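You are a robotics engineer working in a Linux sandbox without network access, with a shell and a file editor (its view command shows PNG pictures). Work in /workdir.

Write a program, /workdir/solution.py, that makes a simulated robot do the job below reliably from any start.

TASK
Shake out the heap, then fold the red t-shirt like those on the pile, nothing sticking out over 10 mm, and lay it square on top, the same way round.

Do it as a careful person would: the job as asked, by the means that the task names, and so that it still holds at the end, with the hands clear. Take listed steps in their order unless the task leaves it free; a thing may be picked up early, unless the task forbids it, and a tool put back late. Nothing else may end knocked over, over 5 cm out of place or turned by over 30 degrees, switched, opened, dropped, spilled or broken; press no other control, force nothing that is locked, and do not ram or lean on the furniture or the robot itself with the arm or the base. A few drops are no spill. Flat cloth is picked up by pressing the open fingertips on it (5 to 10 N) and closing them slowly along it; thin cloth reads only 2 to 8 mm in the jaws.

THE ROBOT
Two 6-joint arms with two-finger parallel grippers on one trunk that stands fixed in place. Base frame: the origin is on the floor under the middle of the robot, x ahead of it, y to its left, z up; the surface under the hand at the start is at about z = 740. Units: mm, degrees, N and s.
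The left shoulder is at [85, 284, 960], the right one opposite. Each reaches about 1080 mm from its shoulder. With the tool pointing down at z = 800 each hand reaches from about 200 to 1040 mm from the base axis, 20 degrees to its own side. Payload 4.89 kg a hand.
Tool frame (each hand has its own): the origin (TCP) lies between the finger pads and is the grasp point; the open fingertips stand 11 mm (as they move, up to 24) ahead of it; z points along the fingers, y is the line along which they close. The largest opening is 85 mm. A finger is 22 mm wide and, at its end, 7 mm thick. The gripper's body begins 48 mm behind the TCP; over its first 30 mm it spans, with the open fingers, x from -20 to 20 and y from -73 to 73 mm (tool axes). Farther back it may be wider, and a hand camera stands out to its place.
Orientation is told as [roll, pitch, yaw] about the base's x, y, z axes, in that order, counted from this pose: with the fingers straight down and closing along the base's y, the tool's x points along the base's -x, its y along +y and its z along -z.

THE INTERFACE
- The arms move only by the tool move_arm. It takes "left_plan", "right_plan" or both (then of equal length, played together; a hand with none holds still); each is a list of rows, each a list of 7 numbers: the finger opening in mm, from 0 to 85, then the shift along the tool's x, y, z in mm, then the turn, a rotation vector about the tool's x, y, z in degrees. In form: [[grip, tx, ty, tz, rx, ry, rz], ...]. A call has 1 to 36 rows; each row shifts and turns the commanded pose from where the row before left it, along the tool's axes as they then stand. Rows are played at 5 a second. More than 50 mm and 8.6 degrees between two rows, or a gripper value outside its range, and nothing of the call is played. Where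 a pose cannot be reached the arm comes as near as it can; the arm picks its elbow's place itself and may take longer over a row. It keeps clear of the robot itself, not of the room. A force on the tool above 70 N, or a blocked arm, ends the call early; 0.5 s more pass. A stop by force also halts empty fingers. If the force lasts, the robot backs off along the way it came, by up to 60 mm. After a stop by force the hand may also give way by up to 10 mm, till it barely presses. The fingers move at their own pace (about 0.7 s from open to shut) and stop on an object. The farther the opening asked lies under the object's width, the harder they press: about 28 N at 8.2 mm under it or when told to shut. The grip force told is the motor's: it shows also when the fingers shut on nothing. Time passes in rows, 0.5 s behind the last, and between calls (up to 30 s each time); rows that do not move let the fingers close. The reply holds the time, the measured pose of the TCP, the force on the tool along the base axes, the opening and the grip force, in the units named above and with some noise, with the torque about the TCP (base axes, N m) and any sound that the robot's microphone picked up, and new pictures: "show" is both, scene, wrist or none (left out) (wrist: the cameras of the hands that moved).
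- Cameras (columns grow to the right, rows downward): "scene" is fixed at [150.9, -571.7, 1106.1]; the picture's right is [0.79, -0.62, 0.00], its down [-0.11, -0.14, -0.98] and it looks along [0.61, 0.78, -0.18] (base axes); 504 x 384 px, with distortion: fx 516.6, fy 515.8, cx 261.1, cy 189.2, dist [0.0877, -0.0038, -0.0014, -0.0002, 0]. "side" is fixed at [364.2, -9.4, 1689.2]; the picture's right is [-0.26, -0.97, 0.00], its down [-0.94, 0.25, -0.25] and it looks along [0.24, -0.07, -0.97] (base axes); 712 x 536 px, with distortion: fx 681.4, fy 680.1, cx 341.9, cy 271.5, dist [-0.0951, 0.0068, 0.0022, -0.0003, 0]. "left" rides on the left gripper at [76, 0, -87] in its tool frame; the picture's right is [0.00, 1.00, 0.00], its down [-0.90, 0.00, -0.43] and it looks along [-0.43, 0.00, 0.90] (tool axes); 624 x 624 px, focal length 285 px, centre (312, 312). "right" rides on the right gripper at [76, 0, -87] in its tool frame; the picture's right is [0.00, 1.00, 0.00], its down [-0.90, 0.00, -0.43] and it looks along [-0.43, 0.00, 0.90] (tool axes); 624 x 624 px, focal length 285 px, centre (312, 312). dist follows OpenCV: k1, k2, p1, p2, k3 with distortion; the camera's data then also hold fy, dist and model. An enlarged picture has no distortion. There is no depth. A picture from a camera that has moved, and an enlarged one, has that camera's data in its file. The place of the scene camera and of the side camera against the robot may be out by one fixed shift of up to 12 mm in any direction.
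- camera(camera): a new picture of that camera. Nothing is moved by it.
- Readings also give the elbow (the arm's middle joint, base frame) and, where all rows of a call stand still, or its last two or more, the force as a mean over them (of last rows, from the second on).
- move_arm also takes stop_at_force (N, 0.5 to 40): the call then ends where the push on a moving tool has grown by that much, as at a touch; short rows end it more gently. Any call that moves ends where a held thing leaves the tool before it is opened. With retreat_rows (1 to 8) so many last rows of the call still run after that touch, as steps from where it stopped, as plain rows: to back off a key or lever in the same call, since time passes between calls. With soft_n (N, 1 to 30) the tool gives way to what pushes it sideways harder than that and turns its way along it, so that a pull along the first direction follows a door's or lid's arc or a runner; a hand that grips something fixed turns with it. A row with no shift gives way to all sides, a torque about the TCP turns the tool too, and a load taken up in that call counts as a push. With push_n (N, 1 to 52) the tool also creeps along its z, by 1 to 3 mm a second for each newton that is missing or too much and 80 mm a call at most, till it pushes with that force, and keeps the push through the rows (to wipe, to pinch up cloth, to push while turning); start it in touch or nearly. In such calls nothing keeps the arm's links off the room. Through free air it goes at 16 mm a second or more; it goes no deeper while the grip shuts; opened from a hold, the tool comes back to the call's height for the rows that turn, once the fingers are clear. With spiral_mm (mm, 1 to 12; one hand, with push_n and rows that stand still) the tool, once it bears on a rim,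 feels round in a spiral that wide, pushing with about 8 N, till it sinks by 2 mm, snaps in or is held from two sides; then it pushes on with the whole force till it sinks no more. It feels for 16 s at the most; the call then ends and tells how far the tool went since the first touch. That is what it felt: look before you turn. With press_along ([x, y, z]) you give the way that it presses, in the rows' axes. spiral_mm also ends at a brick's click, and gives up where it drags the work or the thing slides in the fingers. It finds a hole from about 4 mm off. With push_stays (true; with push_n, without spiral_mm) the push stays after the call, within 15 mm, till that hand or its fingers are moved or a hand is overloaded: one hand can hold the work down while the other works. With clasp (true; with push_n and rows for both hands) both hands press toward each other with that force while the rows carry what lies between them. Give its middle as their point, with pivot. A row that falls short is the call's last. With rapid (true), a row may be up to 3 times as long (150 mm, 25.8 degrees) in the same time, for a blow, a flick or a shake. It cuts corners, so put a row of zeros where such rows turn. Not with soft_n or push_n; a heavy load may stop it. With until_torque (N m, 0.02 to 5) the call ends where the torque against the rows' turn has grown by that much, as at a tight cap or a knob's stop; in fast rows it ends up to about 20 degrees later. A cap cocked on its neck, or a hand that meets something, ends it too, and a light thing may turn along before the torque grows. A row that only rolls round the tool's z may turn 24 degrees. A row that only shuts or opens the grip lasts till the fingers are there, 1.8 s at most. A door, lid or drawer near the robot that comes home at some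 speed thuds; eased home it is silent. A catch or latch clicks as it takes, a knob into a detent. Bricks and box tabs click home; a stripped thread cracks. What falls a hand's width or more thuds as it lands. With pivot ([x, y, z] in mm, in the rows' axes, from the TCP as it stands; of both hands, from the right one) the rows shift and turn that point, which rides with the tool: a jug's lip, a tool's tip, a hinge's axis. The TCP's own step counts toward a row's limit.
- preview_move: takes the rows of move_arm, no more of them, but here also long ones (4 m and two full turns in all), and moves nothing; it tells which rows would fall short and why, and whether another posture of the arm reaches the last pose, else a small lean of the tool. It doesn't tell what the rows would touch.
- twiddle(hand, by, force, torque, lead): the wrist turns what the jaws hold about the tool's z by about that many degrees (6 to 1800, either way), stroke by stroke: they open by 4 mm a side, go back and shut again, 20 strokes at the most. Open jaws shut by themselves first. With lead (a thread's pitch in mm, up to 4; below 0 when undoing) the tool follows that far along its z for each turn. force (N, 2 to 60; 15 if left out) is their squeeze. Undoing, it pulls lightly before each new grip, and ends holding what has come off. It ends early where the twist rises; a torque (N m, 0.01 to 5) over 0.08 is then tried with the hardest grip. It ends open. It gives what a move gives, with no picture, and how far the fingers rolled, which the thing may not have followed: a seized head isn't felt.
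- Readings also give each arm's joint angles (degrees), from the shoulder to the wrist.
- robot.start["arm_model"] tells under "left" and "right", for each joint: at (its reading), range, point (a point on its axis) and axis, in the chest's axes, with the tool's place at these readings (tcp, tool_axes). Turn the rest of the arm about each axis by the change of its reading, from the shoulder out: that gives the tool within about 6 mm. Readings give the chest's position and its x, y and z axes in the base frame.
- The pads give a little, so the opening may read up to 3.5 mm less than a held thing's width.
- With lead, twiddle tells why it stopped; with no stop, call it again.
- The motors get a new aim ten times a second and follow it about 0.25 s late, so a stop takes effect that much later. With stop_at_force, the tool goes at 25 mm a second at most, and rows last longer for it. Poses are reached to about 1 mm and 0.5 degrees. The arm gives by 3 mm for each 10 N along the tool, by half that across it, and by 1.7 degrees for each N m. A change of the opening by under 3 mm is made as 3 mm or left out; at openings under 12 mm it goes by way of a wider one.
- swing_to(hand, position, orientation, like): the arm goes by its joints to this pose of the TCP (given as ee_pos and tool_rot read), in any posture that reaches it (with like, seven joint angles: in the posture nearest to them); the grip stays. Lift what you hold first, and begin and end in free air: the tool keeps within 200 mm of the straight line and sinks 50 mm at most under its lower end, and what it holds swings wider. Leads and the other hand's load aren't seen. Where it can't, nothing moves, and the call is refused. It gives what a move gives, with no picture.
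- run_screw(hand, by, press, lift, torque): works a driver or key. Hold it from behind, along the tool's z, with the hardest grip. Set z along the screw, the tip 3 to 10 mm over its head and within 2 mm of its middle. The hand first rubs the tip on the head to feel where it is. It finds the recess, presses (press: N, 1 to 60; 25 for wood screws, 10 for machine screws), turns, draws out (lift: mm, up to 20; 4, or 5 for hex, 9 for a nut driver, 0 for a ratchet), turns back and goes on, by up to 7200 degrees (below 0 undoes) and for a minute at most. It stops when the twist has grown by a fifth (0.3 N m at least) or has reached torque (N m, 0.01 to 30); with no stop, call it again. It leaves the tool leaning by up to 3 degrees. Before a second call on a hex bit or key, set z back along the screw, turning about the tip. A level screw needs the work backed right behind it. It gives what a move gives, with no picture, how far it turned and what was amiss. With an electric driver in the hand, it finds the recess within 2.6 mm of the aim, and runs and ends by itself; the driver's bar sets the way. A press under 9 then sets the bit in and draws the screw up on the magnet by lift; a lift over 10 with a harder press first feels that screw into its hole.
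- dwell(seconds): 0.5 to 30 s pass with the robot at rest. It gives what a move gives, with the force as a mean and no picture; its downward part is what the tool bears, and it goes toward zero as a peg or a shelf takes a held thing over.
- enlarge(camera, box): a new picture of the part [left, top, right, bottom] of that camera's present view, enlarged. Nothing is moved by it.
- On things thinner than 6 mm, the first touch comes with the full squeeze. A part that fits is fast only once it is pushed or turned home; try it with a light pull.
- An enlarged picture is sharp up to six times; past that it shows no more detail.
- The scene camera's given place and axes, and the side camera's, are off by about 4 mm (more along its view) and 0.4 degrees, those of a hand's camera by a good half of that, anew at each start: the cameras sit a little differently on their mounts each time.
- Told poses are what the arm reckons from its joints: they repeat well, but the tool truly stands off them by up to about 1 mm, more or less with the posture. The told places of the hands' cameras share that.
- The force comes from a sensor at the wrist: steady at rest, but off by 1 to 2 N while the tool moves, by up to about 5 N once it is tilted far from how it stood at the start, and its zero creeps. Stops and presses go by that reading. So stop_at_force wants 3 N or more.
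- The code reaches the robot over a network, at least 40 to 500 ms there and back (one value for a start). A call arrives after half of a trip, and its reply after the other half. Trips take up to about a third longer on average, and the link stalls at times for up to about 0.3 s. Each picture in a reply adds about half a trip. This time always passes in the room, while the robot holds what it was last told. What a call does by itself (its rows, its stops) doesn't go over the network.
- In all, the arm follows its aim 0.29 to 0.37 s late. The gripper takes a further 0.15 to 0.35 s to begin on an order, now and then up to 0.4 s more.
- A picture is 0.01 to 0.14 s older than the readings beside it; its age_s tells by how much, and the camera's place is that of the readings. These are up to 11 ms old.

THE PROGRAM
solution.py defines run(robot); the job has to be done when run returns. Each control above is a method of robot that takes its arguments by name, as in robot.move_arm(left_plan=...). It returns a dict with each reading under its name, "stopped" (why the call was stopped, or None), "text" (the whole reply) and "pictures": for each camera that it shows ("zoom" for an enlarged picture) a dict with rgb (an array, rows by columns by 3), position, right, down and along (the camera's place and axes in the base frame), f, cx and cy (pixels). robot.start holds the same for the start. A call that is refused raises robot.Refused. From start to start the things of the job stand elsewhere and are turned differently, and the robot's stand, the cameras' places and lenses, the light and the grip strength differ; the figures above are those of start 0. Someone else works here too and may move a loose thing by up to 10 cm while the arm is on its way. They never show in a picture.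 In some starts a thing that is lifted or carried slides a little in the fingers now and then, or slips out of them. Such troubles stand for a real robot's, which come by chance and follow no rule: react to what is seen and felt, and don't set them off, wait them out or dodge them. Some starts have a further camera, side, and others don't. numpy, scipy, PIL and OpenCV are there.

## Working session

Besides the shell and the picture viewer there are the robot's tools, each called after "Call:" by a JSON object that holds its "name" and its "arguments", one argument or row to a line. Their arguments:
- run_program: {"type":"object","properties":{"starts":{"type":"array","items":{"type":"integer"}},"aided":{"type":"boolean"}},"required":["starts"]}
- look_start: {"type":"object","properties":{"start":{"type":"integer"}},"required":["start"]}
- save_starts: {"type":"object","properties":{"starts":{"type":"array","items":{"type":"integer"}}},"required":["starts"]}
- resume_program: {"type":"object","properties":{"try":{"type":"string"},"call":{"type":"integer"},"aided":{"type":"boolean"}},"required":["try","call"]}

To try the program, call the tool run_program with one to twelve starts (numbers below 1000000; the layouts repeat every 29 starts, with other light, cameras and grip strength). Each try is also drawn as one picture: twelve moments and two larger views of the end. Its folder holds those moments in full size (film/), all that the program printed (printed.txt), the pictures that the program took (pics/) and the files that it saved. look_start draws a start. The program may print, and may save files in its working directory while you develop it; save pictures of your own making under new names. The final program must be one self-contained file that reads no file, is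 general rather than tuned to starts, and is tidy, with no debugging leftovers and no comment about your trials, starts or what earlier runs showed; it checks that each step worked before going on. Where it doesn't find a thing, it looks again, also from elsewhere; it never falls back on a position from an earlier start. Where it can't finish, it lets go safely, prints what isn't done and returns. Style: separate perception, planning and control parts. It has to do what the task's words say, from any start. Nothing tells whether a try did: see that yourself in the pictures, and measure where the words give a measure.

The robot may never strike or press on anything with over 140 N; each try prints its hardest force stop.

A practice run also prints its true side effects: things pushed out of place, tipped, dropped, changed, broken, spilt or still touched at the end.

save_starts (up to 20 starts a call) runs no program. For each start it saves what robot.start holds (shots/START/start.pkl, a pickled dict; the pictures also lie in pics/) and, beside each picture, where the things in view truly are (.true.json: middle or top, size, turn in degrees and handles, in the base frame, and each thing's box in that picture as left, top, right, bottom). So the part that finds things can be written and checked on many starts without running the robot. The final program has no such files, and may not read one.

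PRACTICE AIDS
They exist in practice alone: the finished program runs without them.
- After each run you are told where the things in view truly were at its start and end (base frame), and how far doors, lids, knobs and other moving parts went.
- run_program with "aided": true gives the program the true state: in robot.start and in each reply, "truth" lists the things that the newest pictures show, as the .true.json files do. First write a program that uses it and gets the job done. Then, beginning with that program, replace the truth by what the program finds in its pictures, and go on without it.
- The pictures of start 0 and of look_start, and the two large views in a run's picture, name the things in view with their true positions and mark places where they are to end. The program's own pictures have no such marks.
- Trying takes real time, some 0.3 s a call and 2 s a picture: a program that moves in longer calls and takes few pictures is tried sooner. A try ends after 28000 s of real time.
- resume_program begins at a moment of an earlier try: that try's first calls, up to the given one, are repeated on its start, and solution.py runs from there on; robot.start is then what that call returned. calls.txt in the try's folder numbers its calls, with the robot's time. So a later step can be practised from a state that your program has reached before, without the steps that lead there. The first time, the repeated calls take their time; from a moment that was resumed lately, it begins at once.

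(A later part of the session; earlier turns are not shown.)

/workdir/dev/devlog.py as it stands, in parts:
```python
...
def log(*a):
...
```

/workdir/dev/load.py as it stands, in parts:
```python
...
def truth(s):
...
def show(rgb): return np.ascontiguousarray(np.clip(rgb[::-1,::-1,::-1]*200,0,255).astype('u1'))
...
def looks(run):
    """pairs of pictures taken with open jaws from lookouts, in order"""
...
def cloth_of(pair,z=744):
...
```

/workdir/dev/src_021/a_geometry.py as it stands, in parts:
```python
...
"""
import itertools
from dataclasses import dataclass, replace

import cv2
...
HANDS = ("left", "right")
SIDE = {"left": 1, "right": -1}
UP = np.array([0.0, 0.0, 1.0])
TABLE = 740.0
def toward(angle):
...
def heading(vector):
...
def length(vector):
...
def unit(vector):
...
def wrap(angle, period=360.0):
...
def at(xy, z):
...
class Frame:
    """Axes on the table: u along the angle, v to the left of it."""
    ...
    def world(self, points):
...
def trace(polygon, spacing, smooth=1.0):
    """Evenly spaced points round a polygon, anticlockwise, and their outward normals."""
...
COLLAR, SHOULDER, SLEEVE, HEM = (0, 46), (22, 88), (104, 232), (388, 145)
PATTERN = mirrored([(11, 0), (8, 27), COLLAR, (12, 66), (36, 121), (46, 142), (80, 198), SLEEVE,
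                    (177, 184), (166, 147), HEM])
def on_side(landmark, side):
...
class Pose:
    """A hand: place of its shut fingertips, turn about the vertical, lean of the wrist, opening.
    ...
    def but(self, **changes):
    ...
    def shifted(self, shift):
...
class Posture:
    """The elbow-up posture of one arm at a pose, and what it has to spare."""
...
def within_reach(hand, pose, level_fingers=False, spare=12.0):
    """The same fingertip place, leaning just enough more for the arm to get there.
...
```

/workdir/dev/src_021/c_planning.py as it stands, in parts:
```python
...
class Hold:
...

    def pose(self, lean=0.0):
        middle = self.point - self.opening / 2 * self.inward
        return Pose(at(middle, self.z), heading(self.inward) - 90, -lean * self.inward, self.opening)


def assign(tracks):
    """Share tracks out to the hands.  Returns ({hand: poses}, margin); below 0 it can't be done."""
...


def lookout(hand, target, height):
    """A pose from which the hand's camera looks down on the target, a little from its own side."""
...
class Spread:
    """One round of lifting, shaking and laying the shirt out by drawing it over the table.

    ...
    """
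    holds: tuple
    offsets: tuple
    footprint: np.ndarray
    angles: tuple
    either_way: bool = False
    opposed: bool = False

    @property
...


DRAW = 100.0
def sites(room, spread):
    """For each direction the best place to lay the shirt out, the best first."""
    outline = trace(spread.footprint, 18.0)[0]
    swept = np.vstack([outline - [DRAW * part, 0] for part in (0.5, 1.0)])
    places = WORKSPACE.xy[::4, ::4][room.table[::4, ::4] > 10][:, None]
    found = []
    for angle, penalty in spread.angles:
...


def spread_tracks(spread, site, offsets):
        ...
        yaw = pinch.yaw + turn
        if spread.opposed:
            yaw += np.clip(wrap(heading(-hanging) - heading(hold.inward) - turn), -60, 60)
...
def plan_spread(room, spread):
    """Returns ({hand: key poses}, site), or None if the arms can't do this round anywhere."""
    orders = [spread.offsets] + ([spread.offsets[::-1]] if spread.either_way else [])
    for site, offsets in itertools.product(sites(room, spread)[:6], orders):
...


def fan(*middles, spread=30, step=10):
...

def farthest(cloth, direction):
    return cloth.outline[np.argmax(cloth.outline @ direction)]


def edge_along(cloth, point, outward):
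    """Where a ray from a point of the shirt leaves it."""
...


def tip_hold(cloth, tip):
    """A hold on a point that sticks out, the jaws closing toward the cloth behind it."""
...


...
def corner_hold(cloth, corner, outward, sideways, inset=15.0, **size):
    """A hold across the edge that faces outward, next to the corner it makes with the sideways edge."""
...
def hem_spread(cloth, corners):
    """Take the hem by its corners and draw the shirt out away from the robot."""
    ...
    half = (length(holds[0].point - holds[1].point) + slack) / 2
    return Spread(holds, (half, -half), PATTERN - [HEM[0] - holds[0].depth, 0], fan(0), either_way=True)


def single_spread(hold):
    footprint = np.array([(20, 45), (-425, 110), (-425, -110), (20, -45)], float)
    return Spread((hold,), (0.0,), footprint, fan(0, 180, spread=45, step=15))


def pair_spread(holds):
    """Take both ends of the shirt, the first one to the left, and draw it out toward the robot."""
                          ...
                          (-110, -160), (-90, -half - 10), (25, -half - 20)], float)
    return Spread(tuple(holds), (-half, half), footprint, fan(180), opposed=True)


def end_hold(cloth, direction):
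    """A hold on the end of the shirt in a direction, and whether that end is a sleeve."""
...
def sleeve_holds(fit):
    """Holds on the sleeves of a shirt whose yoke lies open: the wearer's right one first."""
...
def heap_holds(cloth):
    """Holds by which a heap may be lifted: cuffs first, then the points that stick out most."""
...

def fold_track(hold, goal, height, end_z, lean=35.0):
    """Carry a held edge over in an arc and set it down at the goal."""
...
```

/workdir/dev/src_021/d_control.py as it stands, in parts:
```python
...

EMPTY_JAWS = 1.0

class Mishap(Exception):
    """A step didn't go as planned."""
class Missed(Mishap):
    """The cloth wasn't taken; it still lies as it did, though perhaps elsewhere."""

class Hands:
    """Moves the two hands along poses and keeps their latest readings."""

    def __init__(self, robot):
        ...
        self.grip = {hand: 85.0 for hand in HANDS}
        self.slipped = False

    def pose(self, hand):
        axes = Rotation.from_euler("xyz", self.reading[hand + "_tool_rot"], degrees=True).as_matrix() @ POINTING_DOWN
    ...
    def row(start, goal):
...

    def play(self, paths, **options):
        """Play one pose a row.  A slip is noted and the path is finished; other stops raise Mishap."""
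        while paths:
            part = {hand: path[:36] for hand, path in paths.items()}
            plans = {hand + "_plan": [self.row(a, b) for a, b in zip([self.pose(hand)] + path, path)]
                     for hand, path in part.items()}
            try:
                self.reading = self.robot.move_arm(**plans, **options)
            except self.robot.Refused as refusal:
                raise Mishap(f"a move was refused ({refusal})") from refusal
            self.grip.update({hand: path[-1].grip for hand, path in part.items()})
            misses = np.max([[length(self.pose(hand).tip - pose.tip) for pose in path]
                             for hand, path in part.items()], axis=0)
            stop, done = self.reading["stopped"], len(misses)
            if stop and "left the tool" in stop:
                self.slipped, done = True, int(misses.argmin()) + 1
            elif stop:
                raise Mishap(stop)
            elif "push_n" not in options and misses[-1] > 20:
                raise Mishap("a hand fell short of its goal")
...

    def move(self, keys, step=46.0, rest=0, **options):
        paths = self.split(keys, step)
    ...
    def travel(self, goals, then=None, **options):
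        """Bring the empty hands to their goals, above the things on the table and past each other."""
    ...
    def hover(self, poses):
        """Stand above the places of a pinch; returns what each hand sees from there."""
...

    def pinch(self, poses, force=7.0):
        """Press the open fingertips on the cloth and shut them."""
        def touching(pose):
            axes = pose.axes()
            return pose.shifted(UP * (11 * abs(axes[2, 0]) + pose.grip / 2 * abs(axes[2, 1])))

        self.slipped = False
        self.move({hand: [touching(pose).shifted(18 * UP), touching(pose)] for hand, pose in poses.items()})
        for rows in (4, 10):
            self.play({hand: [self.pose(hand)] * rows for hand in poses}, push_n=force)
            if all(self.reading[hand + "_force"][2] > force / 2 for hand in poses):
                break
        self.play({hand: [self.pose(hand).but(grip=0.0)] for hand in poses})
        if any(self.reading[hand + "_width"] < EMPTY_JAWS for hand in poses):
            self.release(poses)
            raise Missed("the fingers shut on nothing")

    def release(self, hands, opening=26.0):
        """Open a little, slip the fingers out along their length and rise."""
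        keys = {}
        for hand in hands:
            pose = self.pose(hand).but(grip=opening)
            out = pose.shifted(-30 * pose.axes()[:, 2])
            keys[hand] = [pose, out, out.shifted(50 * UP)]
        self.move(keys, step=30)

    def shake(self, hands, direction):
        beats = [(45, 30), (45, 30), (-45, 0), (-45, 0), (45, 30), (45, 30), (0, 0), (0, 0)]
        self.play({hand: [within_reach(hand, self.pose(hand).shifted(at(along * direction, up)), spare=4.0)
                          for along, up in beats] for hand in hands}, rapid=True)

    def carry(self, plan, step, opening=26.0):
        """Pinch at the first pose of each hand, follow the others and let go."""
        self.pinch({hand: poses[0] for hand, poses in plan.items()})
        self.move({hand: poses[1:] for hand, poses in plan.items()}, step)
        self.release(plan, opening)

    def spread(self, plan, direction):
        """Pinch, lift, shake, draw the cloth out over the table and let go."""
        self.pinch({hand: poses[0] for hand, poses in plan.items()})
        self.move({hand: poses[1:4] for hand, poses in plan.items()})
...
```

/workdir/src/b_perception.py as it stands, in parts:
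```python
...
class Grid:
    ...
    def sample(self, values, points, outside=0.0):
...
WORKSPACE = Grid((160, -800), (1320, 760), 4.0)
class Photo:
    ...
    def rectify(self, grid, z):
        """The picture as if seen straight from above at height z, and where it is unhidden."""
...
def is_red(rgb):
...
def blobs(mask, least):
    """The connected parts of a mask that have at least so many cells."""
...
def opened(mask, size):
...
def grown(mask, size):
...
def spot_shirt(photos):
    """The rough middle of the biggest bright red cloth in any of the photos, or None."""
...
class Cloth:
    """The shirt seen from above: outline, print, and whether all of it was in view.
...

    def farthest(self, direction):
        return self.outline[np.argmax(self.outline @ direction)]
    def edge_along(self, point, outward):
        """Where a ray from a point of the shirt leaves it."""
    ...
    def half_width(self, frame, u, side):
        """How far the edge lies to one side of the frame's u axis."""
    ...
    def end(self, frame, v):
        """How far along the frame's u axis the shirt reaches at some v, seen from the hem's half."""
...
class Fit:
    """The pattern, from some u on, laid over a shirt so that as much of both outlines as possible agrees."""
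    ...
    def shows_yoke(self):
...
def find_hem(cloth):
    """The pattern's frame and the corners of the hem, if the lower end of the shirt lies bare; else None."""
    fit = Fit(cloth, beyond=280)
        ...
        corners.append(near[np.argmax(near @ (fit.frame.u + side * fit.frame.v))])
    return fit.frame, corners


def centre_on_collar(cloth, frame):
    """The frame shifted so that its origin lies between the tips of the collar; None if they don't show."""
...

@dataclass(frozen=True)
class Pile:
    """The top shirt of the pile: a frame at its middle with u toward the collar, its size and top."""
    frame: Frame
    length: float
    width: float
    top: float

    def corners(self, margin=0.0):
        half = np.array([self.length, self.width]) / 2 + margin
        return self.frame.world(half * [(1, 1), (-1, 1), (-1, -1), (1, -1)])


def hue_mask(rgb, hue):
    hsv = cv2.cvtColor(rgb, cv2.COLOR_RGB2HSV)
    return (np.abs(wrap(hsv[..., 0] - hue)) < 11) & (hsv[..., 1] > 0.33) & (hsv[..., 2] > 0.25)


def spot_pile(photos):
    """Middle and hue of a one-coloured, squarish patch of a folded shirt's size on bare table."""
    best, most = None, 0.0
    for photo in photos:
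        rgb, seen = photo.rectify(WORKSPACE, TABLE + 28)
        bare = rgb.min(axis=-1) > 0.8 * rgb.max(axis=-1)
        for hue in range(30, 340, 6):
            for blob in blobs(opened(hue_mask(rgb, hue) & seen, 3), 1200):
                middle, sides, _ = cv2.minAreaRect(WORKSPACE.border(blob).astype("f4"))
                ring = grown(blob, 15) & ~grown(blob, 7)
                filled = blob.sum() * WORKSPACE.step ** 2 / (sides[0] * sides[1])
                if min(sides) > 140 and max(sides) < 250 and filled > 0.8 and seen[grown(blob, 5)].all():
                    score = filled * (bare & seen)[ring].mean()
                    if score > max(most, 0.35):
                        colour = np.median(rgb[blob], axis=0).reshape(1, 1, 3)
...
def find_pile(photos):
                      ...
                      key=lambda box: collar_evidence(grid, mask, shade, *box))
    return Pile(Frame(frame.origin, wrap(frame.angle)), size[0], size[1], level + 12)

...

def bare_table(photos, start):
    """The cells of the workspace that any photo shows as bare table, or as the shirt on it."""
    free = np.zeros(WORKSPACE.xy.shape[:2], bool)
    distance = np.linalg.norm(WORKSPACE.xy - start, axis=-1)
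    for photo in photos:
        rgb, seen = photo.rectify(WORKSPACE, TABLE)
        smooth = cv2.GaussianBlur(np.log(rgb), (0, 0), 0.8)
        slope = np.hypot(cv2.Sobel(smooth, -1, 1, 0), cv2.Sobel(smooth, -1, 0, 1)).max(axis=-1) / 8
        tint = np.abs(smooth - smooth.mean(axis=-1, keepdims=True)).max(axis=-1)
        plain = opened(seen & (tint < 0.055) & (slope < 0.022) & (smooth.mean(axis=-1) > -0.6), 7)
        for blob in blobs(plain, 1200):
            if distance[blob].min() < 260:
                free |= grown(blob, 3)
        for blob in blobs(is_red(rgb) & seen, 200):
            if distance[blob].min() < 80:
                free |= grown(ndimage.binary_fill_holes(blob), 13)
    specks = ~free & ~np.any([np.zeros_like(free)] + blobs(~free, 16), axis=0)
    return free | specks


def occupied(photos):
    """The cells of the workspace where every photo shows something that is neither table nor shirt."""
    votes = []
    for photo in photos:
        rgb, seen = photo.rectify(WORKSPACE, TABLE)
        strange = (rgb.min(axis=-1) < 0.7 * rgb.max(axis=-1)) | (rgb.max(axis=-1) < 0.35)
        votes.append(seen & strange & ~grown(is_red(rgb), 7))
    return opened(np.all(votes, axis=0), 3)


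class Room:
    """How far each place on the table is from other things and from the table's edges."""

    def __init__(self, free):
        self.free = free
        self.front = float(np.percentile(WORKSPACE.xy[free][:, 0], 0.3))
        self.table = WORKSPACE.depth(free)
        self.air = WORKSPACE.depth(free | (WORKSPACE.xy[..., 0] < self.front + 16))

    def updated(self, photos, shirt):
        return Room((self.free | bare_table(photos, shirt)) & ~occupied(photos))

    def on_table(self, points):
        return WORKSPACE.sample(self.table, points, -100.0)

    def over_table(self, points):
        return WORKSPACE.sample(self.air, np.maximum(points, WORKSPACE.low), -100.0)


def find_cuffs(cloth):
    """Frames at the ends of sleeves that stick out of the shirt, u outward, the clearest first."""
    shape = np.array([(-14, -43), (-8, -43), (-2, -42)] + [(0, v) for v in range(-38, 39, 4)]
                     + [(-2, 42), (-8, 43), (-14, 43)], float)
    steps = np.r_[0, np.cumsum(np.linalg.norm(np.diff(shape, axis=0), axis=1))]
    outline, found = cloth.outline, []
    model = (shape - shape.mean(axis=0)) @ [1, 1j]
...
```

```bash
cd /workdir; python3 - <<'E'
p='src/b_perception.py'; s=open(p).read()
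old=s[s.index('def centre_on_collar'):s.index('def hue_mask')]
new='''def find_collar(cloth, angle):
    """A frame between the tips of the collar, u along the shirt at about this angle; None if they don't show."""
    turn = Frame(np.zeros(2), square_up(cloth.outline, cloth.normals, angle)[0].angle)
    local = turn.local(cloth.outline)

    def tip(v):
        near = local[np.abs(local[:, 1] - v) < 22]
        if not len(near):
            return np.array([np.inf, v])
        return np.average(near, axis=0, weights=np.exp((near[:, 0].min() - near[:, 0]) / 1.5))

    first = tip(local[local[:, 0].argmin(), 1])
    second = min((tip(first[1] + 2 * COLLAR[1] * side) for side in (1, -1)), key=lambda point: point[0])
    return Frame(turn.world((first + second) / 2), turn.angle) if second[0] - first[0] < 16 else None


@dataclass(frozen=True)
class Pile:
    """The top shirt of the pile: a frame at its middle with u toward the collar, its size, top and hue."""
    frame: Frame
    length: float
    width: float
    top: float
    hue: float

    def corners(self):
        return self.frame.world(np.array([self.length, self.width]) / 2 * [(1, 1), (-1, 1), (-1, -1), (1, -1)])

    def distance(self, points):
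        """How far these places lie outside the pile."""
        beyond = np.abs(self.frame.local(points)) - np.array([self.length, self.width]) / 2
        return np.linalg.norm(np.maximum(beyond, 0), axis=-1)

    def shows_beside(self, cloth):
        """Whether a broad piece of the top shirt lies bare beside the cloth on it."""
        away = cloth.grid.depth(cloth.mask) < -18
        views = [photo.rectify(cloth.grid, self.top) for photo in cloth.photos]
        bare = np.all([hue_mask(rgb, self.hue) & seen for rgb, seen in views], axis=0)
        return opened(bare & away & (self.distance(cloth.grid.xy) < 110), 5).sum() > 250


class Packet:
    """The folded shirt: a frame at its middle with u toward the collar, and its size."""

    def __init__(self, cloth, angle):
        self.cloth = cloth
        self.frame, (self.length, self.width) = square_up(cloth.outline, cloth.normals, angle)
        self.outline = self.frame.local(cloth.outline)

    def sticking_out(self):
        """How far anything stands out from the three folded edges."""
        u, v = self.outline.T
        worst = 0.0
        for out, along, size in ((v, u, self.length), (-v, u, self.length), (-u, v, self.width)):
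            edge = [out[np.abs(along - place) < 3].max() for place in np.linspace(-0.36, 0.36, 15) * size]
            worst = max(worst, out.max() - np.median(edge))
        return worst

    def collar_lead(self):
        """How far the collar stands ahead of the corners beside it, where the hem would show."""
        u, v = self.outline.T
        return u[np.abs(v) < 60].max() - u[np.abs(v) > 68].max(initial=-self.length)

    def faults(self, pile):
        """What keeps it from being folded like the shirts on the pile."""
        checks = {
            "its front doesn't lie on top": self.cloth.print is not None,
            "it isn't as long as those on the pile": -10 < self.length - pile.length < 22,
            "it isn't as wide as those on the pile": -12 < self.width - pile.width < 24,
            "it isn't square": self.cloth.area > 0.86 * self.length * self.width,
            "something sticks out at a side": self.sticking_out() < 9.5,
            "the hem sticks out beyond the shoulders": self.collar_lead() > 2.5,
        }
        return [fault for fault, fine in checks.items() if not fine]

    def lies_square_on(self, pile):
        local = pile.frame.local(self.cloth.outline)
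        half = np.array([pile.length, pile.width]) / 2
        edges = np.r_[local.max(axis=0) - half, local.min(axis=0) + half]
        return (np.abs(edges).max() < 21 and abs(wrap(self.frame.angle - pile.frame.angle)) < 6
                and not pile.shows_beside(self.cloth))


'''
s=s.replace(old,new)
s=s.replace('size[0], size[1], level + 12)','size[0], size[1], level + 12, hue)')
old=s[s.index('def bare_table'):s.index('def occupied')]
new='''def bare_table(photos, start):
    """The cells of the workspace that any photo shows as bare table round a place."""
    free = np.zeros(WORKSPACE.xy.shape[:2], bool)
    distance = np.linalg.norm(WORKSPACE.xy - start, axis=-1)
    for photo in photos:
        rgb, seen = photo.rectify(WORKSPACE, TABLE)
        smooth = cv2.GaussianBlur(np.log(rgb), (0, 0), 0.8)
        slope = np.hypot(cv2.Sobel(smooth, -1, 1, 0), cv2.Sobel(smooth, -1, 0, 1)).max(axis=-1) / 8
        tint = np.abs(smooth - smooth.mean(axis=-1, keepdims=True)).max(axis=-1)
        plain = opened(seen & (tint < 0.055) & (slope < 0.022) & (smooth.mean(axis=-1) > -0.6), 7)
        for blob in blobs(plain, 1200):
            if distance[blob].min() < 260:
                free |= grown(blob, 3)
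    return free


def under_shirt(photos, shirt):
    """The cells of the workspace that the shirt at a place hides or shades in any photo."""
    hidden = np.zeros(WORKSPACE.xy.shape[:2], bool)
    distance = np.linalg.norm(WORKSPACE.xy - shirt, axis=-1)
    for photo in photos:
        rgb, seen = photo.rectify(WORKSPACE, TABLE)
        for blob in blobs(is_red(rgb) & seen, 200):
            if distance[blob].min() < 80:
                hidden |= grown(ndimage.binary_fill_holes(blob), 13)
    return hidden


'''
s=s.replace(old,new)
old=s[s.index('class Room:'):s.index('def find_cuffs')]
new='''class Room:
    """How far each place on the table is from other things and from the table's edges."""

    def __init__(self, free):
        self.free = free = ~np.any([np.zeros_like(free)] + blobs(~free, 16), axis=0)
        front = np.percentile(WORKSPACE.xy[free][:, 0], 0.3)
        self.table = WORKSPACE.depth(free)
        self.air = WORKSPACE.depth(free | (WORKSPACE.xy[..., 0] < front + 16))

    def updated(self, photos, shirt):
        return Room((self.free | bare_table(photos, shirt)) & ~occupied(photos))

    def on_table(self, points):
        return WORKSPACE.sample(self.table, np.atleast_2d(points), -100.0)

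    def over_table(self, points):
        return WORKSPACE.sample(self.air, np.maximum(points, WORKSPACE.low), -100.0)

    def roomiest(self):
        """The middle of a wide free stretch that both hands reach."""
        worth = np.minimum(self.table, 200) - 0.4 * np.linalg.norm(WORKSPACE.xy - (580, 0), axis=-1)
        return WORKSPACE.xy[np.unravel_index(worth.argmax(), worth.shape)]


'''
s=s.replace(old,new)
open(p,'w').write(s)

p='src/c_planning.py'; s=open(p).read()
old=s[s.index('@dataclass(frozen=True)\nclass Hold'):s.index('def assign')]
new='''@dataclass(frozen=True)
class Hold:
    """A pinch across an edge: one finger so deep on the cloth, the other outside.

    On many layers the hand leans outward, so that the outer finger still reaches down.
    """
    edge: np.ndarray
    inward: np.ndarray
    depth: float = 22.0
    opening: float = 32.0
    lean: float = 0.0
    z: float = TABLE + 5

    @property
    def point(self):
        return self.edge + self.depth * self.inward

    @property
    def drag(self):
        """How the closing fingers draw the whole shirt along."""
        return (2 - self.opening / 2) * self.inward

    def pose(self):
        middle = self.point - self.opening / 2 * self.inward
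        return Pose(at(middle, self.z), heading(self.inward) - 90, -self.lean * self.inward, self.opening)

    def is_clear(self, room):
        """Whether the fingers keep off the other things on the table."""
        return room.on_table([self.point, self.point - self.opening * self.inward]).min() > 16


'''
s=s.replace(old,new)
s=s.replace('''    outline = trace(spread.footprint, 18.0)[0]
    swept = np.vstack([outline - [DRAW * part, 0] for part in (0.5, 1.0)])
''','''    outline = trace(spread.footprint, 18.0)[0]
    swept = np.vstack([outline - [DRAW * part, 0] for part in (0.5, 1.0)])
    outline = np.vstack([outline] + [outline.mean(axis=0) * (1 - part) + part * outline[::5] for part in (0.3, 0.65)])
''')
old=s[s.index('def farthest'):s.index('def tip_hold')]
s=s.replace(old,'')
s=s.replace('edge_along(cloth, ','cloth.edge_along(').replace('farthest(cloth, direction)','cloth.farthest(direction)')
s=s[:s.index('def fold_track')]+'''def middle_hold(cloth, pile):
    """A pinch into the midst of the cloth, on the pile if it lies there."""
    depth = cloth.grid.depth(cloth.mask)
    on_pile = np.abs(pile.frame.local(cloth.grid.xy)).max(axis=-1) < pile.width / 2 - 25
    place = cloth.grid.xy[np.unravel_index(np.argmax(depth + 500 * (on_pile & (depth > 18))), depth.shape)]
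    return Hold(place - (0, 20), toward(90), 40, 40, z=(pile.top if pile.distance(place) < 30 else TABLE) + 10)


def fold_track(hold, goal, height, end_z, lean=35.0):
    """Carry a held edge over in an arc and set it down at the goal."""
    pinch = hold.pose()
    start, way = pinch.tip[:2], unit(goal - hold.point)
    track = [pinch]
    for part, rise, tilt in ((0.14, 0.5, 0.0), (0.32, 0.88, 0.1), (0.5, 1.0, 0.3), (0.7, 0.88, 0.6),
                             (0.88, 0.5, 0.9), (1.0, 0.0, 1.0)):
        z = pinch.tip[2] + part * (end_z - pinch.tip[2]) + rise * height
        track.append(Pose(at(start + part * (goal - start), z), pinch.yaw, tilt * lean * way))
    return track


VARIANT = dict(hinge=174, u=84, inset=14, depth=24, lean=5, sweep=30, over=24, taut=3)
HEM_TAPER = 9.0


def side_holds(cloth, frame, side):
    """Holds on the sleeve and on the hem of one side; None for an end that is folded in already."""
    outward = side * frame.v
    level = cloth.end(frame, side * 60) - 16
    sleeve, hem = cloth.half_width(frame, VARIANT["u"], side), cloth.half_width(frame, level, side)
    return [Hold(frame.world((VARIANT["u"], side * min(VARIANT["hinge"] + 14, sleeve + 8))), -outward, 28, 28) if sleeve > 145 else None,
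            Hold(frame.world((level, side * hem)), -outward, 19, 28) if hem > 120 else None]


def side_fold_tracks(cloth, frame, side, half_width):
    """Fold one side onto the back, the sleeve turned back on it.

    The hem end is made narrower, as it will lie under the other half.
    """
    own, opposite = (cloth.half_width(frame, 345, sign) for sign in (side, -side))
    narrow = half_width - HEM_TAPER
    hem_fold = narrow + np.clip(narrow - opposite if opposite < 115 else (own - opposite) / 2, -10, 10)
    tracks = []
    for hold, fold, z in zip(side_holds(cloth, frame, side), (half_width + 1, hem_fold - 6), (TABLE + 21, TABLE + 17)):
        if hold:
            radius = side * frame.local(hold.point)[1] - fold
            goal = hold.point + hold.drag + (2 * radius - 5) * hold.inward
            tracks.append(fold_track(hold, goal, min(radius + 5, 0.6 * radius + 20), z))
    return tracks


def side_error(cloth, frame, side, half_width):
    """How far a folded side is, at the worst, from where it should be."""
    return max(abs(cloth.half_width(frame, u, side) - half_width + HEM_TAPER * (u - 40) / 330) for u in range(40, 371, 10))


def half_fold_tracks(cloth, frame, misses):
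    """Bring the shoulders over to the hem, so that the front lies on top and hides the rest."""
    hem = max(cloth.end(frame, v) for v in (-60, 0, 60))
    middle = (cloth.half_width(frame, hem - 40, 1) - cloth.half_width(frame, hem - 40, -1)) / 2
    depth = VARIANT["depth"] + 2 * misses
    holds = [corner_hold(cloth, frame.world(on_side(SHOULDER, side)), -frame.u, side * frame.v, VARIANT["inset"],
                         depth=depth, opening=depth + 10, lean=VARIANT["lean"]) for side in (1, -1)]
    held = frame.local([hold.point for hold in holds])
    shift = middle - held[:, 1].mean()
    return [fold_track(hold, frame.world((hem + VARIANT["over"] - u, v + shift)) + hold.drag, 115, TABLE + 26)
            for hold, (u, v) in zip(holds, held)]


def transfer_tracks(packet, pile, goal, height):
    """Take the packet by all its layers beside the shoulders and draw it to the goal at a height."""
    frame, level = packet.frame, packet.length / 2 - 48
    turn = wrap(goal.angle - frame.angle)
    drop = level + packet.length / 2
    clear = pile.top + drop + 30
    tracks = []
    for side in (1, -1):
        edge = packet.cloth.edge_along(frame.world((level, 0)), side * frame.v)
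        lean, floor = (9, pile.top) if pile.distance(edge - 25 * side * frame.v) < 15 else (16, TABLE)
        hold = Hold(edge, -side * frame.v, 30, 46, lean, floor + 8)
        pinch = hold.pose()
        v = frame.local(hold.point)[1] + VARIANT["taut"] * side

        def over_goal(u, z, lean):
            return Pose(at(goal.world((u, v)), z), pinch.yaw + turn, lean * side * goal.v)

        tracks.append([pinch,
                       Pose(at(frame.world((level - 15, v)), floor + 80), pinch.yaw, 22 * side * frame.v),
                       Pose(at(frame.world((level - 70, v)), clear), pinch.yaw, 25 * side * frame.v),
                       over_goal(-packet.length / 2 - 8, clear, 25),
                       over_goal(-packet.length / 2 + 17, height + drop - 15, 25),
                       over_goal(level - 38, height + 62, 30),
                       over_goal(level + 7, height + 18, 35)])
    return tracks
'''
open(p,'w').write(s)

p='src/d_control.py'; s=open(p).read()
s=s.replace('''class Hands:
''','''class Slipped(Mishap):
    """The cloth slid out of a hand."""


class Hands:
''')
s=s.replace('''        self.slipped = False

    def pose''','''
    def pose''')
old=s[s.index('    def play'):s.index('    def move(')]
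new='''    def play(self, paths, **options):
        """Play one pose a row; raises Mishap if the hands don't get to the end."""
        for first in range(0, len(next(iter(paths.values()))), 36):
            part = {hand: path[first:first + 36] for hand, path in paths.items()}
            plans = {hand + "_plan": [self.row(a, b) for a, b in zip([self.pose(hand)] + path, path)]
                     for hand, path in part.items()}
            try:
                self.reading = self.robot.move_arm(**plans, **options)
            except self.robot.Refused as refusal:
                raise Mishap(f"a move was refused ({refusal})") from refusal
            self.grip.update({hand: path[-1].grip for hand, path in part.items()})
            stop = self.reading["stopped"]
            if stop:
                raise (Slipped if "left the tool" in stop else Mishap)(stop)
            if "push_n" not in options and any(length(self.pose(hand).tip - path[-1].tip) > 20
                                               for hand, path in part.items()):
                raise Mishap("a hand fell short of its goal")

'''
s=s.replace(old,new)
s=s[:s.index('    def pinch')]+'''    def pinch(self, poses, force=7.0):
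        """Press the open fingertips on the cloth and shut them."""
        def touching(pose):
            axes = pose.axes()
            return pose.shifted(UP * (11 * abs(axes[2, 0]) + pose.grip / 2 * abs(axes[2, 1])))

        self.move({hand: [touching(pose).shifted(18 * UP), touching(pose)] for hand, pose in poses.items()})
        for rows in (4, 10):
            self.play({hand: [self.pose(hand)] * rows for hand in poses}, push_n=force)
            if all(self.reading[hand + "_force"][2] > force / 2 for hand in poses):
                break
        self.play({hand: [self.pose(hand).but(grip=0.0)] for hand in poses})
        if not all(EMPTY_JAWS <= self.reading[hand + "_width"] <= FULL_JAWS for hand in poses):
            self.release(poses)
            raise Missed("the fingers didn't get the cloth")

    def release(self, hands, opening=26.0, stroke=None):
        """Open a little, slip the fingers out along their length, or stroke the edge flat, and rise."""
        keys = {}
        for hand in hands:
            pose = self.pose(hand).but(grip=opening)
            out = pose.shifted(-30 * pose.axes()[:, 2] if stroke is None else at(stroke, 8))
            keys[hand] = [pose, out, out.shifted(50 * UP)]
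        self.move(keys, step=30)

    def shake(self, hands, direction):
        beats = [(45, 30), (45, 30), (-45, 0), (-45, 0), (45, 30), (45, 30), (0, 0), (0, 0)]
        self.play({hand: [within_reach(hand, self.pose(hand).shifted(at(along * direction, up)), spare=4.0)
                          for along, up in beats] for hand in hands}, rapid=True)

    def carry(self, plan, step, opening=26.0, stroke=None):
        """Pinch at the first pose of each hand, follow the others and let go."""
        self.pinch({hand: poses[0] for hand, poses in plan.items()})
        self.move({hand: poses[1:] for hand, poses in plan.items()}, step)
        self.release(plan, opening, stroke)

    def spread(self, plan, direction):
        """Pinch, lift, shake, draw the cloth out over the table and let go."""
        self.pinch({hand: poses[0] for hand, poses in plan.items()})
        self.move({hand: poses[1:4] for hand, poses in plan.items()})
        self.shake(plan, direction)
        self.move({hand: poses[4:] for hand, poses in plan.items()}, 42)
        self.release(plan)

    def let_go(self, place):
        """Lay whatever the hands still hold on the table round a free place, and open them."""
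        shut = [hand for hand in HANDS if self.reading[hand + "_width"] < FULL_JAWS]
        holding = {hand: self.pose(hand).but(grip=0.0) for hand in shut if self.reading[hand + "_width"] >= EMPTY_JAWS}
        middle = np.mean([pose.tip for pose in holding.values()] or [at(place, TABLE)], axis=0)
        if middle[2] > TABLE + 90:
            poses = {hand: self.pose(hand).but(grip=0.0, lean=(0.0, 0.0)) for hand in shut}
            with suppress(Mishap):
                self.move({hand: [pose.shifted(at(place, max(middle[2], TABLE + 300)) - middle),
                                  pose.shifted(at(place, TABLE + (60 if hand in holding else 260)) - middle)]
                           for hand, pose in poses.items()}, 35)
        for _ in range(2 if shut else 0):
            with suppress(Mishap):
                return self.release(shut)
'''
s=s.replace('EMPTY_JAWS = 1.0','EMPTY_JAWS, FULL_JAWS = 1.0, 14.0')
open(p,'w').write(s)
p='src/a_geometry.py'; s=open(p).read()
s=s.replace('import itertools\n','import itertools\nfrom contextlib import suppress\n')
open(p,'w').write(s)
E
```

```text
(no output)
```

```bash
cd /workdir; python3 - <<'E'
p='src/c_planning.py'; s=open(p).read()
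s=s.replace('''    holds: tuple
    offsets: tuple
    footprint: np.ndarray
    angles: tuple
    either_way: bool = False
    opposed: bool = False
''','''    kind: str
    holds: tuple
    offsets: tuple
    footprint: np.ndarray
    angles: tuple
''')
s=s.replace('if spread.opposed:','if spread.kind in ("ends", "sleeves"):').replace('if spread.either_way else','if spread.kind == "hem" else')
s=s.replace('return Spread(holds, (half, -half), PATTERN - [HEM[0] - holds[0].depth, 0], fan(0), either_way=True)','return Spread("hem", holds, (half, -half), PATTERN - [HEM[0] - holds[0].depth, 0], fan(0))')
s=s.replace('return Spread((hold,), (0.0,)','return Spread("single", (hold,), (0.0,)')
s=s.replace('def pair_spread(holds):','def pair_spread(kind, holds):').replace('return Spread(tuple(holds), (-half, half), footprint, fan(180), opposed=True)','return Spread(kind, tuple(holds), (-half, half), footprint, fan(180))')
s=s.replace('''def fold_track(''','''def streak(history, *kinds):
    """The kinds of the latest rounds, as far back as they are among these."""
    return list(itertools.takewhile(lambda kind: kind in kinds, (kind for kind, _ in reversed(history))))


def next_spreads(fit, room, pile, history):
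    """The rounds that may open the shirt further, the best first.  History holds (kind, site) of those done.

    Drawn out by one cuff it shows the other; drawn out by both it shows its hem; drawn out by the
    hem it lies flat.
    """
    cloth, rounds = fit.cloth, []
    corners, singles = find_hem(cloth), len(streak(history, "single"))
    holds = heap_holds(cloth)
    if corners and cloth.print is None and len(streak(history, "hem")) < 2:
        rounds.append(hem_spread(cloth, corners))
    if singles:
        drawn = history[-1][1].u
        (first, _), (second, is_cuff) = end_hold(cloth, drawn), end_hold(cloth, -drawn)
        if is_cuff or singles > 1:
            rounds.append(pair_spread("ends", (first, second)))
        holds.insert(0, second)
    elif fit.shows_yoke() and (sleeves := sleeve_holds(fit)):
        if "sleeves" not in streak(history, "sleeves", "hem", "ends"):
            rounds.append(pair_spread("sleeves", sleeves))
        holds.insert(0, sleeves[0])
    rounds += [single_spread(hold) for hold in holds]
    return ([spread for spread in rounds if all(hold.is_clear(room) for hold in spread.holds)]
            + [single_spread(middle_hold(cloth, pile))])


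def fold_track(''')
s=s.replace('''def side_fold_tracks(''','''def ready_to_fold(fit, room, history):
    """Whether the shirt was just laid out flat on its face, its collar toward the robot, with room round it."""
    laid = len(streak(history, "hem"))
    if not laid or not fit.lies_flat() or fit.cloth.print is not None or abs(fit.frame.angle) > 45:
        return False
    holds = [hold for side in (1, -1) for hold in side_holds(fit.cloth, fit.frame, side)]
    return all(holds) and (laid > 1 or all(hold.is_clear(room) for hold in holds))


def side_fold_tracks(''')
s=s.replace('''    clear = pile.top + drop + 30
''','''    clear = pile.top + drop + 30
    lean, floor = (11, pile.top) if length(frame.origin - pile.frame.origin) < 170 else (16, TABLE)
''').replace('''        lean, floor = (9, pile.top) if pile.distance(edge - 25 * side * frame.v) < 15 else (16, TABLE)
''','')
open(p,'w').write(s)
p='src/b_perception.py'; s=open(p).read()
s=s.replace('''    """The pattern's frame and the corners of the hem, if the lower end of the shirt lies bare; else None."""''','''    """The corners of the hem, if the lower end of the shirt lies bare; else None."""''').replace('return fit.frame, corners','return corners')
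open(p,'w').write(s)
E
cat > src/e_task.py <<'E'


# ======================================================================================
# Task
# ======================================================================================

VANTAGES = [(560, 220, 1140, 14), (640, 200, 1140, 0), (720, 220, 1120, -14),
            (560, 480, 1160, 0), (760, 450, 1140, -10), (450, 150, 1200, 0)]
TRIES = 4
ATTEMPTS = 6
LAST_START, TIME_LIMIT = 850.0, 1250.0


class Job:
    """The steps of the job, each checked by a fresh look at the shirt."""

    def __init__(self, robot):
        self.hands = Hands(robot)
        self.room = self.pile = self.cloth = None
        self.doubted = False
        self.attempts = 0
        self.stage = "shaken out"

    @property
    def time(self):
        return self.hands.reading["t"]

    @property
    def may_start_over(self):
        return self.attempts < ATTEMPTS and self.time < LAST_START

    def demand(self, faults):
        """Give up this attempt over any fault, as long as another one can follow."""
        if faults and self.may_start_over:
            raise Mishap(" and ".join(faults))

    # Looking

    def survey(self):
        """Look over the table until the shirt and the pile are found; returns the shirt's place."""
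        photos = []
        for x, y, z, lean in VANTAGES:
            photos += self.hands.photos({hand: Pose(at((x, y * SIDE[hand]), z), 0.0, (lean, 0.0), 85.0)
                                         for hand in HANDS})
            if len(photos) < 6:
                continue
            shirt, pile = spot_shirt(photos), spot_pile(photos)
            if shirt is not None and (pile or self.pile):
                self.room = self.room or Room(bare_table(photos, shirt) | under_shirt(photos, shirt))
                if pile and self.measure_pile(pile[0]) or self.pile:
                    return shirt
        raise Mishap("the red t-shirt or the pile isn't to be seen")

    def measure_pile(self, place):
        for height in (330, 420, 500):
            photos = self.hands.photos({hand: lookout(hand, place, height) for hand in HANDS})
            pile, spotted = find_pile(photos), spot_pile(photos)
            if pile:
                self.pile = pile
                return True
            place = spotted[0] if spotted else place
        return False

    def look(self, place, height=480, z=TABLE + 4):
        """See the whole shirt, looking elsewhere if it isn't at the place."""
        for _ in range(TRIES):
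            photos = self.hands.photos({hand: lookout(hand, place, height) for hand in HANDS})
            middle = spot_shirt(photos)
            if middle is None:
                place = self.survey()
                continue
            self.cloth = Cloth(photos, middle, z)
            if self.cloth.whole:
                self.room = self.room.updated(photos, middle)
                return self.cloth
            place, height = self.cloth.middle, min(height + 70, 560)
        raise Mishap("the whole shirt doesn't come into view")

    def look_at_strip(self, frame):
        """The frame of the shirt as it lies on its face."""
        found = find_collar(self.look(frame.world((190, 0)), 450), frame.angle)
        if found is None:
            raise Mishap("the collar doesn't lie flat")
        return found

    def look_at_packet(self, frame, floor):
        return Packet(self.look(frame.origin, floor - TABLE + 320, floor + 14), frame.angle)

    # Handling

    def approach(self, plan):
        """Go above the holds and make sure that the shirt still lies there."""
        photos = self.hands.hover({hand: poses[0] for hand, poses in plan.items()})
        moved = any(has_moved(self.cloth, photo, plan[hand][0].tip[:2]) for hand, photo in photos.items())
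        self.doubted = moved and not self.doubted
        if self.doubted:
            raise Missed("the shirt lies elsewhere now")

    def spread(self, rounds):
        """Do the first of these rounds that the arms can; returns its kind and site."""
        for spread in rounds:
            planned = plan_spread(self.room, spread)
            if planned:
                plan, site = planned
                self.approach(plan)
                self.hands.spread(plan, site.u)
                self.look(site.world((-spread.drop / 2, 0)))
                return spread.kind, site
        raise Mishap("the hands can't get at the shirt")

    def carry(self, tracks, step, opening, stroke=None):
        """Move the cloth along the tracks; returns False if it wasn't taken and still lies as it did."""
        plan, margin = assign(tracks)
        if margin < -15:
            raise Mishap("the hands can't get at the shirt there")
        try:
            self.approach(plan)
            self.hands.carry(plan, step, opening, stroke)
        except Missed:
            return False
        return True

    # Steps

    def shake_out(self):
        """Spread the shirt until it lies flat on its face; returns its frame."""
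        self.stage = "shaken out"
        history, misses = [], 0
        while not ready_to_fold(fit := Fit(self.cloth), self.room, history):
            if self.time > TIME_LIMIT:
                raise Mishap("it doesn't come to lie flat")
            rounds = next_spreads(fit, self.room, self.pile, history)
            try:
                history.append(self.spread(rounds[misses // 2 % len(rounds):]))
                misses = 0
            except Missed:
                misses += 1
                self.look(self.cloth.middle)
            except Slipped:
                history = []
                self.recover()
        return find_collar(self.cloth, fit.frame.angle) or fit.frame

    def fold_side(self, frame, side):
        self.stage = "folded"
        half_width = self.pile.width / 2
        for _ in range(TRIES):
            tracks = side_fold_tracks(self.cloth, frame, side, half_width)
            if not tracks:
                break
            self.carry(tracks, 25, 22)
            frame = self.look_at_strip(frame)
        self.demand(["a side isn't folded straight"] * (side_error(self.cloth, frame, side, half_width) > 16))
        return frame

    def fold_in_half(self, frame):
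        for misses in range(TRIES):
            if self.carry(half_fold_tracks(self.cloth, frame, misses), 35, 28, VARIANT["sweep"] * frame.u if VARIANT["sweep"] else None):
                packet = self.look_at_packet(Frame(frame.world((280, 0)), frame.angle), TABLE)
                self.demand(packet.faults(self.pile))
                return packet
            frame = self.look_at_strip(frame)
        raise Mishap("the fingers don't get the shoulders")

    def move_packet(self, packet, goal, height):
        for _ in range(TRIES):
            if self.carry(transfer_tracks(packet, self.pile, goal, height), 35, 34):
                packet = self.look_at_packet(goal, height)
                self.demand(packet.faults(self.pile))
                return packet
            packet = self.look_at_packet(packet.frame, self.cloth.z - 14)
        raise Mishap("the fingers don't get the folded shirt")

    def stack(self, packet):
        """Lay the packet on the pile; if it lies askew, take it back and lay it again."""
        self.stage = "laid on the pile"
        table = packet.frame
        for tries_left in reversed(range(TRIES - 1)):
            if not self.measure_pile(self.pile.frame.origin):
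                self.survey()
            packet = self.move_packet(packet, self.pile.frame, self.pile.top)
            if packet.lies_square_on(self.pile):
                return packet.faults(self.pile)
            if tries_left:
                packet = self.move_packet(packet, table, TABLE)
        return packet.faults(self.pile) + ["it doesn't lie square on the pile"]

    def let_go(self):
        if self.room:
            self.hands.let_go(self.room.roomiest())

    def recover(self):
        """Put down what the hands hold and find the shirt again."""
        self.let_go()
        self.look(self.room.roomiest() if self.cloth else self.survey(), 480 if self.cloth else 330)

    def do(self):
        """Returns what is left undone."""
        while True:
            self.attempts += 1
            try:
                self.recover()
                frame = self.shake_out()
                for side in (1, -1):
                    frame = self.fold_side(frame, side)
                return self.stack(self.fold_in_half(frame))
            except Mishap as mishap:
                if not self.may_start_over:
                    return [f"the shirt isn't {self.stage}: {mishap}"]
                print(f"Starting over: {mishap}.")


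def run(robot):
    job = Job(robot)
    try:
        undone = job.do()
    finally:
        job.let_go()
        with suppress(Mishap):
            job.hands.travel({})
    print("Not done: " + "; ".join(undone) + "." if undone else "The shirt lies folded on the pile.")
E
cat > dev/t16.py <<'E'
import sys,time; sys.path.insert(0,'dev')
from load import *
np.set_printoptions(precision=0,suppress=True)
for run,zs in (('018_start9',(796,754)),('017_start21',(796,754))):
    L=looks(run); pile=S.find_pile([photo(f) for f in L[-3]])
    for k,z in zip((-1,-2),zs):
        P=S.Packet(cloth_of(L[k],z),10); print(run,P.frame,P.length,P.width,P.sticking_out(),P.collar_lead(),P.faults(pile),P.lies_square_on(pile),pile.shows_beside(P.cloth))
c=P.cloth
for s in range(29):
    y=[t for n,t in truth(s).items() if 'yellow t-shirt' in n][0]
    pile=S.Pile(S.Frame(np.array(y['centre'][:2]),S.wrap(y['yaw']+90)),189,172,781,50)
    # the packet of the last run, shifted to a plausible place
    import copy; Q=copy.copy(P); Q.cloth=copy.copy(c); d=np.array([640,y['centre'][1]+300])-P.frame.origin
    Q.cloth.grid=copy.copy(c.grid); Q.cloth.grid.low=c.grid.low+d; Q.frame=S.Frame(P.frame.origin+d,P.frame.angle)
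    plan,m=S.assign(S.transfer_tracks(Q,pile,pile.frame,pile.top))
    print(s,pile.frame.origin,round(pile.frame.angle),'margin %.0f'%m,{h[0]:([int(S.Posture(h,p).reach) for p in v],v[-1].lean) for h,v in plan.items()} if m<60 else '')
E
python3 dev/t16.py
```

```text
018_start9 Frame(origin=array([ 612., -140.]), angle=np.float64(18.311219875040766)) 191.56710100433224 199.54496390324874 2.2620548281837927 2.7606034681713396 ["it isn't as wide as those on the pile"] True False
018_start9 Frame(origin=array([671., 172.]), angle=np.float64(0.5975840348229093)) 193.66022328573092 200.63490464573349 1.2377845571785713 9.746554293702602 ["it isn't as wide as those on the pile"] False True
017_start21 Frame(origin=array([ 590., -223.]), angle=np.float64(-8.538142227288187)) 191.4891547653615 185.09393653259775 4.965578200285407 2.0924538141651254 ['the hem sticks out beyond the shoulders'] True False
017_start21 Frame(origin=array([625.,  58.]), angle=np.float64(-8.54507571062074)) 192.20379390281494 187.58093312540257 1.104963857961593 -1.9618749035387566 ['the hem sticks out beyond the shoulders'] False True
0 [ 618. -203.] 17 margin 105 
1 [ 814. -159.] 25 margin 105 
2 [ 793. -260.] -27 margin 105 
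3 [ 738. -488.] -36 margin -698 {'l': ([130, 141, 164, 13, 12, -21, -69], array([-38.,  44.])), 'r': ([322, 329, 336, 358, 357, 303, 271], array([-21., -28.]))}
4 [ 566. -255.] -35 margin 105 
5 [ 817. -389.] 12 margin 105 
6 [ 699. -337.] -12 margin 105 
7 [ 769. -291.] 31 margin 105 
8 [ 660. -244.] -4 margin 105 
9 [ 617. -132.] 17 margin 105 
10 [ 714. -298.] 2 margin 105 
11 [ 650. -308.] 11 margin 105 
12 [ 602. -345.] 29 margin 105 
13 [ 610. -224.] 5 margin 105 
14 [ 754. -336.] 29 margin 105 
15 [ 789. -280.] -34 margin 105 
16 [ 709. -271.] -1 margin 105 
17 [ 765. -111.] 10 margin 105 
18 [ 684. -238.] -11 margin 105 
19 [ 729. -192.] -21 margin 105 
20 [ 783. -251.] 3 margin 105 
21 [ 597. -225.] -12 margin 105 
22 [ 542. -186.] 18 margin 105 
23 [ 589. -250.] 23 margin 105 
24 [ 607. -323.] -3 margin 105 
25 [ 644. -246.] -37 margin 105 
26 [ 805. -303.] -31 margin 105 
27 [ 727. -259.] -5 margin 105 
28 [ 757. -364.] -1 margin 105 
```

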